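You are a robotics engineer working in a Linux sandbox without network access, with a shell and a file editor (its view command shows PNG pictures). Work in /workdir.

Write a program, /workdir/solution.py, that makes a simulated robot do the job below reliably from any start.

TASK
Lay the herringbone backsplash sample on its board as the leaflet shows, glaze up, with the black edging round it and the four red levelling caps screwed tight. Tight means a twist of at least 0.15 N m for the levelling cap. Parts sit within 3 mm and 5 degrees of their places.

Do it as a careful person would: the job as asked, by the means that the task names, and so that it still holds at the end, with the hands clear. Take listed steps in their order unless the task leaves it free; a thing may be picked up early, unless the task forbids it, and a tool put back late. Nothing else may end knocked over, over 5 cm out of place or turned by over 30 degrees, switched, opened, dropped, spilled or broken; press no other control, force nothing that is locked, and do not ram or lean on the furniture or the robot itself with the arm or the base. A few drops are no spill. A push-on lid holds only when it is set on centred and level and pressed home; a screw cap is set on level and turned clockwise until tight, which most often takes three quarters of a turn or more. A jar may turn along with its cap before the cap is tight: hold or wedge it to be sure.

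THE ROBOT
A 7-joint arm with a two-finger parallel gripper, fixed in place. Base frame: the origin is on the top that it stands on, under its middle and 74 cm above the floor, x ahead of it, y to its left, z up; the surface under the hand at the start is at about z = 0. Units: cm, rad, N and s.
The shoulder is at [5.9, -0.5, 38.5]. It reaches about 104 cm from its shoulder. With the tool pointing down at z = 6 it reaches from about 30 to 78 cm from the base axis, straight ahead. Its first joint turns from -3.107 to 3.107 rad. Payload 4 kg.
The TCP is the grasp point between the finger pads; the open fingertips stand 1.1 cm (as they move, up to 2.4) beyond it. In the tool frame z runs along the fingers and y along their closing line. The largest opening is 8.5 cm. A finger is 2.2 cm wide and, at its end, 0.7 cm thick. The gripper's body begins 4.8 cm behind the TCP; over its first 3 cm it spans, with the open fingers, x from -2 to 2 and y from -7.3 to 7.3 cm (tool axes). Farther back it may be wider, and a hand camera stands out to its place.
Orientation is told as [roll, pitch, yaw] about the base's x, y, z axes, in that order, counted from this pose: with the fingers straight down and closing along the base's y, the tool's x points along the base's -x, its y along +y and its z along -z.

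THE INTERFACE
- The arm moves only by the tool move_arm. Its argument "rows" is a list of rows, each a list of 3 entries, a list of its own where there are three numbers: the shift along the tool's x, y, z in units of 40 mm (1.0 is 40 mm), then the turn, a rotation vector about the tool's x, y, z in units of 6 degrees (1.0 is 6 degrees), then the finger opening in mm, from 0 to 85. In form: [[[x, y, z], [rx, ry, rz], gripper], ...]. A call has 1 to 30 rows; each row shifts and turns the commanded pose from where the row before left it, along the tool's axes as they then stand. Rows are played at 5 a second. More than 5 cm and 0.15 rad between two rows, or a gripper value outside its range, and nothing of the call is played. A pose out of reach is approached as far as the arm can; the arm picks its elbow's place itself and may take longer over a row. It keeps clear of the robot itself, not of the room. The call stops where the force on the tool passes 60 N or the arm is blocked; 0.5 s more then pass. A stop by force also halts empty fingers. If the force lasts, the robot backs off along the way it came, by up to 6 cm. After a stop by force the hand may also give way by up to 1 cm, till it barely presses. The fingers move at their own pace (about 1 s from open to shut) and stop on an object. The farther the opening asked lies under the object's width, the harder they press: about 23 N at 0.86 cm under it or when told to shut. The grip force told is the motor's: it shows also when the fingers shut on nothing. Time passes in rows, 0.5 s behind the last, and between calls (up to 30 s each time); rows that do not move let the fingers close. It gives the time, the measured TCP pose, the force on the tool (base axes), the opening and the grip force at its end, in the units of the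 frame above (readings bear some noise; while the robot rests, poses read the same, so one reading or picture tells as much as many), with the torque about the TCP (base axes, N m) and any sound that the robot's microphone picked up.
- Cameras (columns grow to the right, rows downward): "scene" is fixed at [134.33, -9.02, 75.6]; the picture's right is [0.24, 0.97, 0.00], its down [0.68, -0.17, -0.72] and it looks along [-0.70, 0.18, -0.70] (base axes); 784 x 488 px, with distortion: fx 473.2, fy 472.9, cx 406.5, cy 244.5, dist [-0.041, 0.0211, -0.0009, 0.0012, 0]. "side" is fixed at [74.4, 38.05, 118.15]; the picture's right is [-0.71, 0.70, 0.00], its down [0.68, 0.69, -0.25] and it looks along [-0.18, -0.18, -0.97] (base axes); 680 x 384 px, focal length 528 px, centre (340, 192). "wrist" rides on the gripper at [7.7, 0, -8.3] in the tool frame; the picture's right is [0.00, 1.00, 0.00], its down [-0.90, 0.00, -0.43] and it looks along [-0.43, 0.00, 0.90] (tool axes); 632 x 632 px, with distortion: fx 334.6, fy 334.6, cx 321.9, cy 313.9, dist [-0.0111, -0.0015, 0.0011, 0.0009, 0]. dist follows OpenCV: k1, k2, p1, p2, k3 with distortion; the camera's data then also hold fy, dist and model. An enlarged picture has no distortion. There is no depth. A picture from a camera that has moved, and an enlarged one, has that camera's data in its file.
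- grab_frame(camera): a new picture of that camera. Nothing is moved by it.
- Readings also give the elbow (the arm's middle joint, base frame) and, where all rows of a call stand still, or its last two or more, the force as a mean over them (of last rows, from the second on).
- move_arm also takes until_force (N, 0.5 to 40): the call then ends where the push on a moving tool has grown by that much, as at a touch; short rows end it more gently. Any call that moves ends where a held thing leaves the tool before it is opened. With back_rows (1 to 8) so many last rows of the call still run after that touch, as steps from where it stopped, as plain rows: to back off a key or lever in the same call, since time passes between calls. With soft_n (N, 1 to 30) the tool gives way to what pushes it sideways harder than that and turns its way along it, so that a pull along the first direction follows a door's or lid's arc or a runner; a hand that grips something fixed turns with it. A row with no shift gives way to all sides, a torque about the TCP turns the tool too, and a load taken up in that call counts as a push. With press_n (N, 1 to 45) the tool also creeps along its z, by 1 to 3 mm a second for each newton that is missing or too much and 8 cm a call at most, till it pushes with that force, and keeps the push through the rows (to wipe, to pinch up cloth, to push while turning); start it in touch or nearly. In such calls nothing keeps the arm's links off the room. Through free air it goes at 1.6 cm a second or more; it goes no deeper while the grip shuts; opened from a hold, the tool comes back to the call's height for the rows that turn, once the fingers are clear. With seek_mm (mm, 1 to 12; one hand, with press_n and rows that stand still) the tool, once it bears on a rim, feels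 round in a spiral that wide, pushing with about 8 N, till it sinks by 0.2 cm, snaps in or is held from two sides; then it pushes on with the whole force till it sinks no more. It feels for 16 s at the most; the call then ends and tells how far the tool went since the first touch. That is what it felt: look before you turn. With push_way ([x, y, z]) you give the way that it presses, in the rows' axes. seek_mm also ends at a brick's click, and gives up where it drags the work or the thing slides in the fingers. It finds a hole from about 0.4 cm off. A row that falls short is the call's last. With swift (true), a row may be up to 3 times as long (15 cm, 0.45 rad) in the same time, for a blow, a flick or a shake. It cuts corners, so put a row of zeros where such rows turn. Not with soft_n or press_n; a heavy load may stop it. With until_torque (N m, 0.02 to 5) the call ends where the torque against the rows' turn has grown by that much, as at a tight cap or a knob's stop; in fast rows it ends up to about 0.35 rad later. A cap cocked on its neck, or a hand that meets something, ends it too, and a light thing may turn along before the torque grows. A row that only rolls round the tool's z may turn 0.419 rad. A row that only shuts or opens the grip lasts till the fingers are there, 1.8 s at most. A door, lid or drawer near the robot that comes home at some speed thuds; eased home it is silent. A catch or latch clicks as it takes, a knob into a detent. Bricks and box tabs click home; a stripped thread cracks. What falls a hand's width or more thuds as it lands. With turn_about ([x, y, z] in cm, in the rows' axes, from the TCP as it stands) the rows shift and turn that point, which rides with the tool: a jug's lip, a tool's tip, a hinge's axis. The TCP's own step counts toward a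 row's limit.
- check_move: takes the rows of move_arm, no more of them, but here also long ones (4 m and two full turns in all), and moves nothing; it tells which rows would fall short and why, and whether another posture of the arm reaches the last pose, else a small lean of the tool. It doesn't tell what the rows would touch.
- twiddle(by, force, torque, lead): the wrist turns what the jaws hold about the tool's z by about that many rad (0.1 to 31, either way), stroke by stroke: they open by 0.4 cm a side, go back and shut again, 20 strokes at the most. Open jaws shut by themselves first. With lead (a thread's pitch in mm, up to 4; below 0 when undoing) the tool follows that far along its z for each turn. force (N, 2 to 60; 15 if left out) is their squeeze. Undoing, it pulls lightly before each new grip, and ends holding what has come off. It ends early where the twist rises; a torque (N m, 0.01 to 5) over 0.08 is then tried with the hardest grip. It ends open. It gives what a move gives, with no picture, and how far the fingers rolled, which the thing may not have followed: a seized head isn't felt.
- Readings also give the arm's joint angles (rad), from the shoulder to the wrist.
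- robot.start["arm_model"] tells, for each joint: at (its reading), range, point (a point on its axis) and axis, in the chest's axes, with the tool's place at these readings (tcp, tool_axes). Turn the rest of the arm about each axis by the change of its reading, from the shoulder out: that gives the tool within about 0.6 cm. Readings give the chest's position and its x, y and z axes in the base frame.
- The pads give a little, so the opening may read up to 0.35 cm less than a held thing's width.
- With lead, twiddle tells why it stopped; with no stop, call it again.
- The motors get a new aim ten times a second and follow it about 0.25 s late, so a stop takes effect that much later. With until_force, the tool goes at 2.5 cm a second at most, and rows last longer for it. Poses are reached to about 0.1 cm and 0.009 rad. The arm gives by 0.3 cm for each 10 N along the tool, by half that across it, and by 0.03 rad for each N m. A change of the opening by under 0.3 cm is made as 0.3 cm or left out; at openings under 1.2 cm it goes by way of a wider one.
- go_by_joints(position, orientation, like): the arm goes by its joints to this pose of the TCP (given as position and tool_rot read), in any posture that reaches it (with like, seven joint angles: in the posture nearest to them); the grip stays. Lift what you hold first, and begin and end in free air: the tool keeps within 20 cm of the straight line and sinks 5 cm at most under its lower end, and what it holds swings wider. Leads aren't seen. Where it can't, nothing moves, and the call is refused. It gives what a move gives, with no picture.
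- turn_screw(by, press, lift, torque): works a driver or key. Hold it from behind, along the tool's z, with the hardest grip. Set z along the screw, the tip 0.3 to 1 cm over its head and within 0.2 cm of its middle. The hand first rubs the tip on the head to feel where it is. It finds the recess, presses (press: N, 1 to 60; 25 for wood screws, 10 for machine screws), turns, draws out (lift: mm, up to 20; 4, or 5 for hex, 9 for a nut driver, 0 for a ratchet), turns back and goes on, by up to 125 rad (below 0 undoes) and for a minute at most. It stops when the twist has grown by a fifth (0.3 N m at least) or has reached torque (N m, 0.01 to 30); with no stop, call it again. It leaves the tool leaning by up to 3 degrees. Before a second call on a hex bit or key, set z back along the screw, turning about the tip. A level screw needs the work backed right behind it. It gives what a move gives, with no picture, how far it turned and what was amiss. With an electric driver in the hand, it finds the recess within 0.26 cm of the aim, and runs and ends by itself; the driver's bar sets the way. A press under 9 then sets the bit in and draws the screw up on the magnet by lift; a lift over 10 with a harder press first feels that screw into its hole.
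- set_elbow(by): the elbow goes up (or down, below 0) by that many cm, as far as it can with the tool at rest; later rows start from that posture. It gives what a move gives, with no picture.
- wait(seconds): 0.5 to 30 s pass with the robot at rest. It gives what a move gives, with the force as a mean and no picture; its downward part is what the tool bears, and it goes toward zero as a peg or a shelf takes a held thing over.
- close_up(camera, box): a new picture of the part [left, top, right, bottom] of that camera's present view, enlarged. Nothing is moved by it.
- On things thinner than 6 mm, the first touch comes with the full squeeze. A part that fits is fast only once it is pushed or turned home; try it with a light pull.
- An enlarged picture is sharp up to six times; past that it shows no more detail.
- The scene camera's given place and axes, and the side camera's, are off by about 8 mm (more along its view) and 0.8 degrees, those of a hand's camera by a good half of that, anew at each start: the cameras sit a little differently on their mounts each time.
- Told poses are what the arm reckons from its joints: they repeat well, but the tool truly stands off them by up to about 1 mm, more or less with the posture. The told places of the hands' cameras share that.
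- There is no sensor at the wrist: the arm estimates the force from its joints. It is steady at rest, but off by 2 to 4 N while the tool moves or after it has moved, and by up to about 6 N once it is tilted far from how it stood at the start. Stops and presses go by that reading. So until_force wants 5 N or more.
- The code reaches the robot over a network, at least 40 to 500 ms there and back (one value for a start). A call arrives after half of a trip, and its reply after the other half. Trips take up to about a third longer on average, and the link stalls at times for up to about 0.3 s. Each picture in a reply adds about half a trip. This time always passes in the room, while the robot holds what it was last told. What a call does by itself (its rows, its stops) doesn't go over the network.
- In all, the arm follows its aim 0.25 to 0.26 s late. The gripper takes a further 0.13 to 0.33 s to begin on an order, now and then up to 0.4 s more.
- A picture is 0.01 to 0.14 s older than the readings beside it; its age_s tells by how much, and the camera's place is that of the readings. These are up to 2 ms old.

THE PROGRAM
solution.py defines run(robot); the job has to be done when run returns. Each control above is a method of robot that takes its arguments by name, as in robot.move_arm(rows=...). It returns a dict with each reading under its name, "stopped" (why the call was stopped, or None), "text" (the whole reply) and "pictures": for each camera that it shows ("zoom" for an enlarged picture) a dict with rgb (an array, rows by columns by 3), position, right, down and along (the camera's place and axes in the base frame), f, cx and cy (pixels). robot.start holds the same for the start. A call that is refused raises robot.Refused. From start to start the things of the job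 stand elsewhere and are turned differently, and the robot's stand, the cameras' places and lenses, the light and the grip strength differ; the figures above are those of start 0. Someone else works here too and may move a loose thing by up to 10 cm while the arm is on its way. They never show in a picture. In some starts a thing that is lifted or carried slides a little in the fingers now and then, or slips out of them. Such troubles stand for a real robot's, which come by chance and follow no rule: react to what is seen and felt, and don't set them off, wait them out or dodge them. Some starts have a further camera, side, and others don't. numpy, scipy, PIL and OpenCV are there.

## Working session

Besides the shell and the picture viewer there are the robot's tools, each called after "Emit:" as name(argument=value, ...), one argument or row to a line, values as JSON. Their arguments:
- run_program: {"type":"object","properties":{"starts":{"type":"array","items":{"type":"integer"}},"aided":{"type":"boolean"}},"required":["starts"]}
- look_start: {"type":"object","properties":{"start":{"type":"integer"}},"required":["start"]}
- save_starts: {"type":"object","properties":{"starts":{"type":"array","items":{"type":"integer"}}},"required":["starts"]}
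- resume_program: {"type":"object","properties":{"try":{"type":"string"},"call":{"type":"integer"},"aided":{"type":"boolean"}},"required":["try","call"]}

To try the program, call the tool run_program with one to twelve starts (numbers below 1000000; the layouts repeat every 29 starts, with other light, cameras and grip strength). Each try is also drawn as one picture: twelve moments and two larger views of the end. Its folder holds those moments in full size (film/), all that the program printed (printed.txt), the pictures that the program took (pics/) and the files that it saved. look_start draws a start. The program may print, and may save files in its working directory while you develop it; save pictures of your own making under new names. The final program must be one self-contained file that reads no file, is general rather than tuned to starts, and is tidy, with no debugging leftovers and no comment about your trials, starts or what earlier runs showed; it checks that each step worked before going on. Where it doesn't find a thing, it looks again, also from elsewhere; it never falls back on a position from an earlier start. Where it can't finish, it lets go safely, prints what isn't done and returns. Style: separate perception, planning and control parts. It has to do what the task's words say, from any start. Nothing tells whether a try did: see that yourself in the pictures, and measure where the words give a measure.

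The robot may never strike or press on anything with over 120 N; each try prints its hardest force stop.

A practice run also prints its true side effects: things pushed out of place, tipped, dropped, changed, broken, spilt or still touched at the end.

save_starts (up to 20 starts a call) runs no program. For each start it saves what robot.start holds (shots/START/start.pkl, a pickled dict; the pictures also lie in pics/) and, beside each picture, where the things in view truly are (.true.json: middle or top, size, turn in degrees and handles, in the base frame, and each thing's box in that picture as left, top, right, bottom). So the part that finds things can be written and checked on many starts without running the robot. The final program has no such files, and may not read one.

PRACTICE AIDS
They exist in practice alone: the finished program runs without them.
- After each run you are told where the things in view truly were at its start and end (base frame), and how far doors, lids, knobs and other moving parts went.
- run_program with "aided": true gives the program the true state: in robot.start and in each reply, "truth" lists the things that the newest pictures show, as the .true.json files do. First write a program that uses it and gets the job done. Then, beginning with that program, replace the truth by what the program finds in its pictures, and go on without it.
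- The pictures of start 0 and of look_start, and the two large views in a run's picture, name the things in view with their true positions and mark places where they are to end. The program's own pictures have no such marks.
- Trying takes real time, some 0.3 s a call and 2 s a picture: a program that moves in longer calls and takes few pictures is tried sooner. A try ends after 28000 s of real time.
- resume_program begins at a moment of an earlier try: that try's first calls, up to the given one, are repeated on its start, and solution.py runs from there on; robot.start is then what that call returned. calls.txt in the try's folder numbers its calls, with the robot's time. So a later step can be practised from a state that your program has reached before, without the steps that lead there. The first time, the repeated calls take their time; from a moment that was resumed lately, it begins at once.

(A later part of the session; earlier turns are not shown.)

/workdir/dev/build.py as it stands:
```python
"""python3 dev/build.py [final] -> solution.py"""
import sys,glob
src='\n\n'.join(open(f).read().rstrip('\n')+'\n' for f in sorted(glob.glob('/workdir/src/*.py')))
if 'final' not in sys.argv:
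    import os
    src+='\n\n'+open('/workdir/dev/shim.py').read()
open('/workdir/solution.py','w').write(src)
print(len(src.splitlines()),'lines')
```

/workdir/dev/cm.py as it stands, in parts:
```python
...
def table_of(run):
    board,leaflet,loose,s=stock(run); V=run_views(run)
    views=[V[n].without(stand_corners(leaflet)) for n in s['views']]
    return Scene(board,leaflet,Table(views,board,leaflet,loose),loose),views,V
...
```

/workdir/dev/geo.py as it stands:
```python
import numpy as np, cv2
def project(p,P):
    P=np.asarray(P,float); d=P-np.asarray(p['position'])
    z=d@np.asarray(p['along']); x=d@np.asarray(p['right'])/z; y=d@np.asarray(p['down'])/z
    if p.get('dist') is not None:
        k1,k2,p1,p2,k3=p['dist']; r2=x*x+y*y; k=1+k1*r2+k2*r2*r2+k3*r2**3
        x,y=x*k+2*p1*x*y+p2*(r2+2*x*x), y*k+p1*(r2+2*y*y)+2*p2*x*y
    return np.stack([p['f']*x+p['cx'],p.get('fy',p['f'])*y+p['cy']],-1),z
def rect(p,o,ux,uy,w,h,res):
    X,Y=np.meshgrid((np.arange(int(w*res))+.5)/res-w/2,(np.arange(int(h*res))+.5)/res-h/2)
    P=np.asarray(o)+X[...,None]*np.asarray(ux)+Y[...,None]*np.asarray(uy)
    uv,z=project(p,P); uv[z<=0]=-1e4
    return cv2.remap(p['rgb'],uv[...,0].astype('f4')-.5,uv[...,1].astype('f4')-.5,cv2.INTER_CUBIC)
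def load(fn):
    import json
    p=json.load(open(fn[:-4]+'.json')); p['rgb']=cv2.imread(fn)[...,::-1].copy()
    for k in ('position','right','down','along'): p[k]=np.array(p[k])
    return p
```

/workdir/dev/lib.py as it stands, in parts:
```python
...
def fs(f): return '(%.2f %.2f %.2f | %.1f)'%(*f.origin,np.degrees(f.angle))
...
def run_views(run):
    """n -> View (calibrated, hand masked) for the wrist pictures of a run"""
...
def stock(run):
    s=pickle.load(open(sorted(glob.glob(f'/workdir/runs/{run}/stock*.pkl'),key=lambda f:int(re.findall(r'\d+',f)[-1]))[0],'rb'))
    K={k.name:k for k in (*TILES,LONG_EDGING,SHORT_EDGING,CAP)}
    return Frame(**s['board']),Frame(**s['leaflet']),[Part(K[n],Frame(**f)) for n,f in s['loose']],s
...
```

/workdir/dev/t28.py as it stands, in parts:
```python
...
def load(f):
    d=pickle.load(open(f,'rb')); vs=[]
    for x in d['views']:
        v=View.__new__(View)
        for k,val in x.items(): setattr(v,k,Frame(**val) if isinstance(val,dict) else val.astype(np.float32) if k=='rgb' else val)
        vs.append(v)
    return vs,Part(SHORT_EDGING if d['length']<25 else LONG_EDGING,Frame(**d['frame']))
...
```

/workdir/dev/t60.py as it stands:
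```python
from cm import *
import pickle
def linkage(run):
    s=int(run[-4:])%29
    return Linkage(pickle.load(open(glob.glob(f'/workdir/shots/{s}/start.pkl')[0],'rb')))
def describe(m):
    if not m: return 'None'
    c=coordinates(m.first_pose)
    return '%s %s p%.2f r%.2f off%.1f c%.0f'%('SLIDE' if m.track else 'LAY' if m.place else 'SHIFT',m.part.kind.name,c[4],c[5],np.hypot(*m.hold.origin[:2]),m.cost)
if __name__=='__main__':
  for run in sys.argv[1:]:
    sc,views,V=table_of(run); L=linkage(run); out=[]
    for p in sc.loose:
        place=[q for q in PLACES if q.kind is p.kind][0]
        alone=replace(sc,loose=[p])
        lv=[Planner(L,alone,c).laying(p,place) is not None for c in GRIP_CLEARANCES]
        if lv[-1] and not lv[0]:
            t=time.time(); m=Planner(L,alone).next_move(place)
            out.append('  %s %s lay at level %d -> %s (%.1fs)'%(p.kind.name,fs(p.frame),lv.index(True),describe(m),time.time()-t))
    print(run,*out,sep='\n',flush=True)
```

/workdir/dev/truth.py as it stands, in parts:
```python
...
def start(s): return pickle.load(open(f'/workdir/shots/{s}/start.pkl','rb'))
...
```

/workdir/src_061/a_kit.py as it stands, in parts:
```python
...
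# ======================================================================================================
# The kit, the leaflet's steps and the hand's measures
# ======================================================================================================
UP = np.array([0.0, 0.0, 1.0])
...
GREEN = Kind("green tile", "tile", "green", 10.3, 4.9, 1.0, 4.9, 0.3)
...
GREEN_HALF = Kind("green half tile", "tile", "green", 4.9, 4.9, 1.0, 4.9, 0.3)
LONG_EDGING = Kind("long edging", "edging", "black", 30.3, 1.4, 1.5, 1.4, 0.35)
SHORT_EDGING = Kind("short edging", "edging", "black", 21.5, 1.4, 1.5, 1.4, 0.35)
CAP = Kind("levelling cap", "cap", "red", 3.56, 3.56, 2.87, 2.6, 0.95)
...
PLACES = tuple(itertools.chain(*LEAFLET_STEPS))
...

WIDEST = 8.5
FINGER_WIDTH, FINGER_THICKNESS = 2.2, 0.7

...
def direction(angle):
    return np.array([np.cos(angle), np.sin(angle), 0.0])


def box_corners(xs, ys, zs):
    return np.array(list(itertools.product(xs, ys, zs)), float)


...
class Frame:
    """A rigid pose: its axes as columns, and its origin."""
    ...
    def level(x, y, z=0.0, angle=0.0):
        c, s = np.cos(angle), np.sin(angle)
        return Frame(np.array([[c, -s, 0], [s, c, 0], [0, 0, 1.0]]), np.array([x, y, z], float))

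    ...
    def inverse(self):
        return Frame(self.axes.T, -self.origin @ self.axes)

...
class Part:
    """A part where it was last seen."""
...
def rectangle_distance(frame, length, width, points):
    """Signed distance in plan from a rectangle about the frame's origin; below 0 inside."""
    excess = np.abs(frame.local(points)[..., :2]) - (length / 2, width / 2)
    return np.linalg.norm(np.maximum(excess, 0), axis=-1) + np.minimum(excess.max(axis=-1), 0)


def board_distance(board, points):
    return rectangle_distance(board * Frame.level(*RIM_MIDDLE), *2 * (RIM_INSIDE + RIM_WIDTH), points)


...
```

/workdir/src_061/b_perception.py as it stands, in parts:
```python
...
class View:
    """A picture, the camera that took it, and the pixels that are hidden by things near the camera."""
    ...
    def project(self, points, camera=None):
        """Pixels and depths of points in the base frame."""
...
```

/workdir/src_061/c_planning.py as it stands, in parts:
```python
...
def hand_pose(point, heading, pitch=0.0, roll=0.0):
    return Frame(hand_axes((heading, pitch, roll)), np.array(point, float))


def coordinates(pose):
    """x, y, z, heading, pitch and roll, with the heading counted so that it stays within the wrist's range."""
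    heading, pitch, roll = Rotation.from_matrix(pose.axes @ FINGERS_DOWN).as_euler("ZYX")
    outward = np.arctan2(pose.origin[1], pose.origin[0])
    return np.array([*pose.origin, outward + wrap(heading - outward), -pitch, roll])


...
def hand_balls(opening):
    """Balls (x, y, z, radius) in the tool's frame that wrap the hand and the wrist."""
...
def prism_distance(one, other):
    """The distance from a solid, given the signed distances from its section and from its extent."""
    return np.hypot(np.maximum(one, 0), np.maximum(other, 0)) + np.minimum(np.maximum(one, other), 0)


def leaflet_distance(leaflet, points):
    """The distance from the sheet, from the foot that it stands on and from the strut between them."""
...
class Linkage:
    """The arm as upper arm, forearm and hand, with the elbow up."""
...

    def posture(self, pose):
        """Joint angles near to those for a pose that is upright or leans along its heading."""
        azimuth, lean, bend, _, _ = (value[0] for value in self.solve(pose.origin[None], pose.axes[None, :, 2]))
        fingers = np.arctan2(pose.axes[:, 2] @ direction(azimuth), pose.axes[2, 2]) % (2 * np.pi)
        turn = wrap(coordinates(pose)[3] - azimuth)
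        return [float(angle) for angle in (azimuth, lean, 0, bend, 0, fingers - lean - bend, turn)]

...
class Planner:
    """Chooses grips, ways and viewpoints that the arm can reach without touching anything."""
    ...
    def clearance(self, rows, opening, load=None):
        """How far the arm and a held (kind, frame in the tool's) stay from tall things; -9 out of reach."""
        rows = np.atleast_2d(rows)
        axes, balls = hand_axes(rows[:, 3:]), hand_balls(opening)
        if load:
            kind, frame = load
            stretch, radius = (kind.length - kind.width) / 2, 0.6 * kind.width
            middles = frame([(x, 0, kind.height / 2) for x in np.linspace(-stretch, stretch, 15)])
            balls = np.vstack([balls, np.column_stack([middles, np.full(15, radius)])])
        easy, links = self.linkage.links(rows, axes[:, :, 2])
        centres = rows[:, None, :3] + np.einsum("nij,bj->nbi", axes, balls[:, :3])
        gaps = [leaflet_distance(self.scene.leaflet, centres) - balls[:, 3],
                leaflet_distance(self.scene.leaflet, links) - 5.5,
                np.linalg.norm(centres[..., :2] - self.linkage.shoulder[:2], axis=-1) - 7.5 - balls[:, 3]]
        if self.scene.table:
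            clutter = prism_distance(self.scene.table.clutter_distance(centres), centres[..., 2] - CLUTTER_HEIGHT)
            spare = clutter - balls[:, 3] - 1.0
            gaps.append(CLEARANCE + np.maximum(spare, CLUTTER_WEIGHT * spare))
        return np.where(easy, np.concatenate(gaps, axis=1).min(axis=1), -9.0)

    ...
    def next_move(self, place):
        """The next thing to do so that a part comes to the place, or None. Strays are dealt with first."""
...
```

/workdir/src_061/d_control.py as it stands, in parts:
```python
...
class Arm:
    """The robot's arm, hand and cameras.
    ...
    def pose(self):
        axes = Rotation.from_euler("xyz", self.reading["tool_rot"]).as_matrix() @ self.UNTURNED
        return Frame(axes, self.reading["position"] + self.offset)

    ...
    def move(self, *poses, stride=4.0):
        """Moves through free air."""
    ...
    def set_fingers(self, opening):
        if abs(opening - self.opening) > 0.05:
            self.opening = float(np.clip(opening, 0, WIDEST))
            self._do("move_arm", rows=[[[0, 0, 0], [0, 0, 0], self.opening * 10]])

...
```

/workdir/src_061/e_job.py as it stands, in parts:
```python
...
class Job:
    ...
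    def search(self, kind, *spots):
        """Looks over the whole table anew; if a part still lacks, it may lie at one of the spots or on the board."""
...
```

View /workdir/dev/o.png

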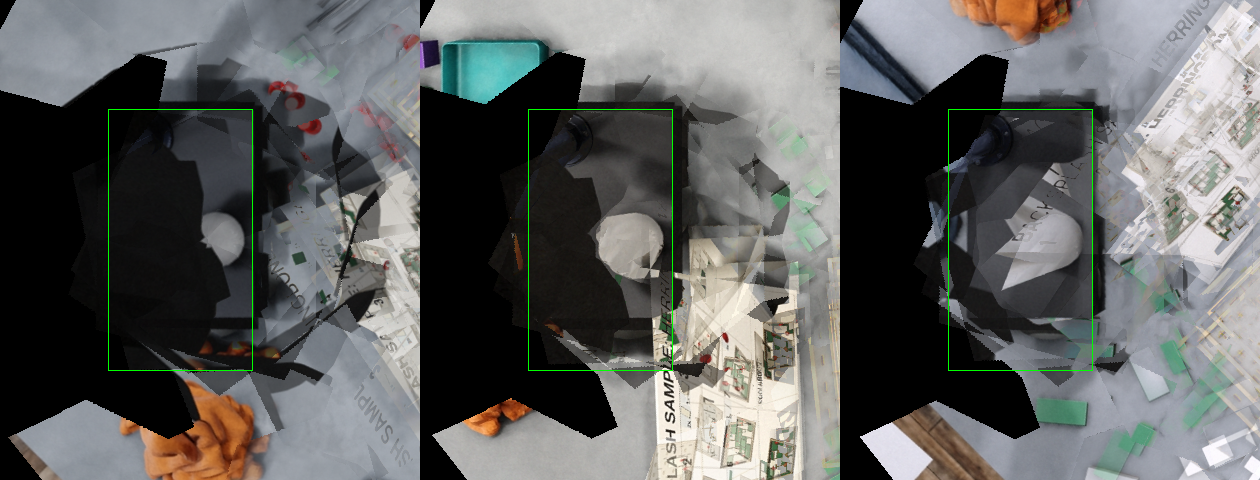

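```bash
cd /workdir/dev; cat > t69.py <<'E'
from cm import *
ims=[]
run='063_start3082'; V=run_views(run); b,l,parts,s=stock(run)
def box(v,im):
    for z in (7.0,10.2):
        P=np.array([(-12,-13,z),(12,-13,z),(12,21.7,z),(-12,21.7,z),(-12,-13,z)]); P=np.vstack([np.linspace(a,b,40) for a,b in zip(P,P[1:])])
        u,d=v.project(P)
        for q in u[d>1]: cv2.circle(im,tuple(np.rint(q).astype(int).tolist()),1,(0,255,0),-1)
    u,d=v.project(np.array([(-5,17,z) for z in np.arange(10,90,2.)]))
    for q in u[d>1]: cv2.circle(im,tuple(np.rint(q).astype(int).tolist()),1,(0,0,255),-1)
    return im
for n in (s['views'][0],s['views'][-1]):
    v=V[n]; ims.append(cv2.resize(box(v,v.rgb.astype(np.uint8)[...,::-1].copy()),(420,420)))
v=View(geo.load(f'/workdir/runs/063_start3076/pics/000_scene.png')); im=box(v,v.rgb.astype(np.uint8)[...,::-1].copy()); ims.append(cv2.resize(im[:180,290:470],(420,420)))
cv2.imwrite('o.png',np.hstack(ims))
E
python3 t69.py
cat > extra.py <<'E'
def run(robot):
    r=robot.wait(seconds=0.5)
    arm=Arm(_Proxy(robot,{**r,'pictures':robot.grab_frame(camera='wrist')['pictures']}))
    arm.move(hand_pose((20,38,20),1.2,0)); out=[]; R=np.random.default_rng(1); S=np.array([5.9,0,0])
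    for opening in (1.6,4.0,6.3,8.5):
      arm.set_fingers(opening); r=arm.reading
      here=Frame(arm.pose.axes,np.array(r['position']))
      for i in range(220):
        side=R.random()<0.8
        p=np.array([R.uniform(-4,22),R.uniform(19,33) if side else R.uniform(-26,-14),R.choice([2.4,3.3,7.5,12,16])])
        az=np.arctan2(p[1],p[0]); h=az+R.uniform(-2.2,2.2); pitch=R.choice([0,0,-0.1,-0.25,-0.4,-0.55,-0.7,0.25])
        fr=[here]+[hand_pose(S+40*direction(a)+20*UP,a) for a in np.linspace(1.2,az,4)[1:]]+[hand_pose(p+12*direction(az),h,pitch),hand_pose(p,h,pitch)]
        st=[a.inverse()*b for a,b in zip(fr,fr[1:])]
        c=robot.check_move(rows=[[(s.origin/4).tolist(),(Rotation.from_matrix(s.axes).as_rotvec()/np.radians(6)).tolist(),opening*10] for s in st])
        out.append((p,h,pitch,opening,c['text']))
    _pk.dump(out,open('map.pkl','wb'))
class _Proxy:
    def __init__(s,r,start): s._r=r; s.start=start
    def __getattr__(s,k): return getattr(s._r,k)
E
cd ..; python3 dev/build.py
```

```text
2514 lines
```

View /workdir/dev/o.png

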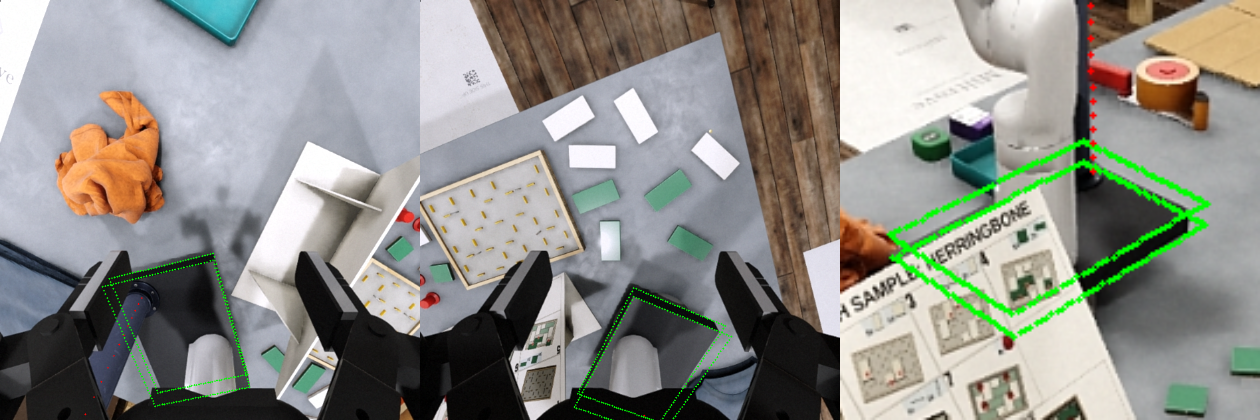

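Emit:
resume_program(
  try="063_start3077",
  call=307,
)

```text
start 3077: the program ran to its end; ended at 790 s after 887 calls; force stops 0; side effects: none; picture: runs/067_start3077/film.png
truly, at the start (base frame, cm): tile sample board middle [53.8, 18.4, 2.1], turned 135.0 degrees; white half tile middle [58.7, 38.9, 0.5], turned -51.0 degrees; white tile middle [80.5, 12.1, 0.5], turned 155.0 degrees; white tile middle [93.0, -1.0, 0.5], turned 40.0 degrees; white tile middle [77.2, 2.5, 0.5], turned 146.0 degrees; white tile middle [91.0, -14.0, 0.5], turned 134.0 degrees; white half tile middle [46.0, 40.2, 0.5], turned 108.0 degrees; green tile middle [67.0, -5.3, 0.5], turned 160.0 degrees; green half tile middle [13.4, 51.2, 0.5], turned 94.0 degrees; green tile middle [85.2, -23.7, 0.5], turned -138.0 degrees; green tile middle [67.5, -27.3, 0.5], turned 156.0 degrees; green half tile middle [18.6, 28.0, 0.5], turned -50.0 degrees; green tile middle [78.6, -11.6, 0.5], turned 141.0 degrees; short black edging middle [30.6, 40.1, 0.8], turned 127.0 degrees; short black edging middle [28.0, 48.1, 0.8], turned 137.0 degrees; long black edging middle [23.1, 50.4, 0.8], turned 135.0 degrees
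truly, at the end (base frame, cm): tile sample board middle [53.8, 18.4, 2.1], turned 135.0 degrees; white half tile middle [60.2, 24.8, 2.1], turned -45.0 degrees; white tile middle [54.4, 26.7, 2.1], turned -134.0 degrees; white tile middle [54.4, 11.5, 2.1], turned 45.0 degrees; white tile middle [62.1, 11.5, 2.1], turned -134.0 degrees; white tile middle [46.8, 26.8, 2.1], turned -135.0 degrees; white half tile middle [48.7, 13.3, 2.1], turned 134.0 degrees; green tile middle [58.3, 19.1, 2.1], turned 135.0 degrees; green half tile middle [52.5, 32.5, 2.1], turned 44.0 degrees; green tile middle [43.0, 19.1, 2.1], turned 135.0 degrees; green tile middle [65.9, 19.1, 2.1], turned 135.0 degrees; green half tile middle [10.3, 25.0, 0.5], turned -56.0 degrees; green tile middle [50.7, 19.1, 2.1], turned 135.0 degrees; short black edging middle [30.7, 40.0, 0.8], turned 126.0 degrees; short black edging middle [27.8, 48.3, 0.8], turned 136.0 degrees; long black edging middle [23.1, 50.4, 0.8], turned 135.0 degrees
```

```bash
cd /workdir/dev; rm extra.py; cat > t70.py <<'E'
from lib import *
o=pickle.load(open('/workdir/runs/067_start3077/map.pkl','rb'))
L=Linkage(pickle.load(open('/workdir/shots/3/start.pkl','rb')))
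def plate(P): return prism_distance(rectangle_distance(Frame.level(0,4.35),24,34.7,P),P[...,2]-10.2)
def post(P): return np.linalg.norm(P[...,:2]-[-5,17],axis=-1)-2.0
rows=[]
for p,h,pitch,op,t in o:
    pose=hand_pose(p,h,pitch); B=hand_balls(op); C=pose(B[:,:3]); c=coordinates(pose)[None]
    easy,links=L.links(c,pose.axes[None,:,2])
    m=re.search(r'row (\d+): ([a-z\' ]+)',t); why=m[2][-10:] if m else 'ok'
    if m and int(m[1])<5: continue
    g=plate(C)-B[:,3]
    rows.append((bool(easy[0]),g.min(),(post(C)-B[:,3]).min(),(post(links)-5.5).min(),why,op,int(g.argmin()),p.round(1),round(h,2),pitch))
import collections
print(collections.Counter((r[0],r[4]) for r in rows))
E_=[r for r in rows if r[0]]
for lo,hi in zip((-9,-1,-.5,0,.5,.9,1.2,1.6,2,3,5),(-1,-.5,0,.5,.9,1.2,1.6,2,3,5,99)):
    S=[r for r in E_ if lo<=r[1]<hi and min(r[2:4])>3]; print(lo,hi,len(S),sum(r[4]!='ok' for r in S))
for r in E_:
    if r[4]!='ok' and r[1]>0.7: print(np.round(r[1:4],1),r[4:])
print('ok with least post gaps',sorted(round(min(r[2:4]),1) for r in E_ if r[4]=='ok')[:8])
E
python3 t70.py
```

```text
Counter({(True, 'ok'): 403, (False, "bot's body"): 162, (False, 'ok'): 156, (False, 'joint '): 107, (True, "bot's body"): 51})
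-9 -1 20 19
-1 -0.5 2 2
-0.5 0 12 9
0 0.5 12 0
0.5 0.9 5 1
0.9 1.2 5 0
1.2 1.6 5 0
1.6 2 14 0
2 3 33 0
3 5 77 0
5 99 196 0
ok with least post gaps [np.float64(-0.4), np.float64(-0.4), np.float64(-0.4), np.float64(-0.4), np.float64(-0.3), np.float64(-0.3), np.float64(-0.2), np.float64(-0.2)]
```

```bash
cd /workdir; python3 - <<'E'
p='src/a_kit.py'; s=open(p).read()
s=s.replace('''WIDEST = 8.5
''','''# The robot's foot: a raised plate that bears the arm's column and a post.
PLATE_MIDDLE, PLATE_SIZE, PLATE_TOP = (0.0, 4.35), (24.0, 34.7), 10.2
COLUMN_RADIUS, POST, POST_RADIUS = 7.5, (-6.0, 17.0), 2.0

WIDEST = 8.5
''').replace("# The kit, the leaflet's steps and the hand's measures","# The kit, the leaflet's steps and the robot's measures")
open(p,'w').write(s)
p='src/c_planning.py'; s=open(p).read()
s=s.replace('''                np.linalg.norm(centres[..., :2] - self.linkage.shoulder[:2], axis=-1) - 7.5 - balls[:, 3]]
''','''                self.linkage.foot_distance(centres) - balls[:, 3]]
''')
s=s.replace('''    def posture(self, pose):''','''    def foot_distance(self, points):
        """The distance from the parts of the robot that stand still."""
        plate = rectangle_distance(Frame.level(*PLATE_MIDDLE), *PLATE_SIZE, points)
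        return np.minimum.reduce([prism_distance(plate, points[..., 2] - PLATE_TOP),
                                  np.linalg.norm(points[..., :2] - self.shoulder[:2], axis=-1) - COLUMN_RADIUS,
                                  np.linalg.norm(points[..., :2] - POST, axis=-1) - POST_RADIUS])

    def posture(self, pose):''')
open(p,'w').write(s)
E
cd dev; cat > t71.py <<'E'
from t60 import *
import lib,multiprocessing as mp
run='063_start3077'; sc,views,V=table_of(run); L=linkage(run)
def one(i):
    R=np.random.default_rng(i); kind=[GREEN_HALF,CAP,SHORT_EDGING,GREEN,LONG_EDGING][i%5]
    for _ in range(999):
        f=Frame.level(R.uniform(0,22),R.uniform(22,36),0,R.uniform(0,np.pi)); p=Part(kind,f)
        C=f(box_corners(np.linspace(-.5,.5,12)*kind.length,(-kind.width/2,kind.width/2),(0,)))
        gap=L.foot_distance(C).min()
        if -1<gap<5 and leaflet_distance(sc.leaflet,C).min()>3 and board_distance(sc.board,C).min()>2: break
    place=[q for q in PLACES if q.kind is kind][0]; t=time.time()
    m=Planner(L,replace(sc,loose=[p])).next_move(place)
    return kind.name,round(gap,1),fs(f),describe(m),round(time.time()-t,1)
if __name__=='__main__':
    p=Part(GREEN_HALF,Frame.level(10.39,25.04,0,np.radians(33.7)))
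    others=[q for q in sc.loose if q.kind.shape!='tile']
    print(describe(Planner(L,replace(sc,loose=[p,*others])).next_move(PLACES[11])))
    out=mp.Pool(4).map(one,range(100))
    import collections
    print(collections.Counter((o[0],o[3].split()[0]) for o in out)); print('slowest',max(o[4] for o in out))
    for o in sorted(out):
        if o[3]=='None': print(o)
E
time python3 t71.py
```

```text
SHIFT levelling cap p-0.25 r-0.00 off0.3 c168
Counter({('long edging', 'LAY'): 15, ('short edging', 'LAY'): 14, ('levelling cap', 'SHIFT'): 13, ('green half tile', 'LAY'): 12, ('green tile', 'LAY'): 12, ('short edging', 'SHIFT'): 6, ('green half tile', 'SLIDE'): 6, ('long edging', 'SHIFT'): 5, ('levelling cap', 'LAY'): 4, ('green tile', 'SLIDE'): 4, ('levelling cap', 'None'): 3, ('green tile', 'SHIFT'): 3, ('green half tile', 'SHIFT'): 1, ('green half tile', 'None'): 1, ('green tile', 'None'): 1})
slowest 19.4
('green half tile', np.float64(-0.9), '(4.69 24.14 0.00 | 119.6)', 'None', 1.6)
('green tile', np.float64(-0.4), '(8.67 24.17 0.00 | 4.2)', 'None', 1.5)
('levelling cap', np.float64(-0.1), '(9.31 23.57 0.00 | 172.5)', 'None', 0.2)
('levelling cap', np.float64(-0.1), '(9.98 23.88 0.00 | 72.6)', 'None', 0.1)
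('levelling cap', np.float64(0.2), '(0.63 24.07 0.00 | 167.1)', 'None', 0.1)
real	0m22.495s
user	0m42.490s
sys	0m0.479s
```

```bash
cd /workdir; ls; ls dev | head -150; wc -l src/*
```

```text
dev
final_036.py
final_059.py
pics
runs
shots
solution.py
src
src_019
src_034
src_036
src_054
src_057
src_059
src_061
start0
__pycache__
a.txt
b.sh
b.txt
base.py
brief.py
build.py
cm.py
cm2.py
end35.txt
end36.txt
end59.txt
ends.py
extra_drop.py
fitboard.py
fitcap.py
fitleaf.py
geo.py
held.py
hovers.pkl
judge.py
leaf0.npy
leafs.pkl
lib.py
m1.png
m2.png
mont.py
o.png
rolls.py
scan.json
scenario.json
scenes0.png
scenes1.png
scenes2.png
scenes3.png
scenes4.png
shim.py
show.sh
stub_release.py
t1.py
t10.py
t11.py
t12.py
t13.py
t14.py
t15.py
t16.pkl
t16.py
t17.py
t18.py
t19.py
t2.py
t20.py
t21.py
t22.py
t23.py
t24.py
t25.py
t26.py
t27.py
t28.py
t29.py
t3.py
t30.py
t31.py
t32.py
t4.py
t40.py
t41.py
t5.py
t50.py
t51.py
t52.py
t6.py
t60.py
t61.py
t62.py
t63.pkl
t63.py
t64.py
t65.py
t66.py
t67.py
t68.py
t69.py
t7.py
t70.py
t71.py
t8.py
t9.py
table.pkl
truth.py
x0.npy
   260 src/a_kit.py
   830 src/b_perception.py
   638 src/c_planning.py
   210 src/d_control.py
   502 src/e_job.py
  2440 total
```

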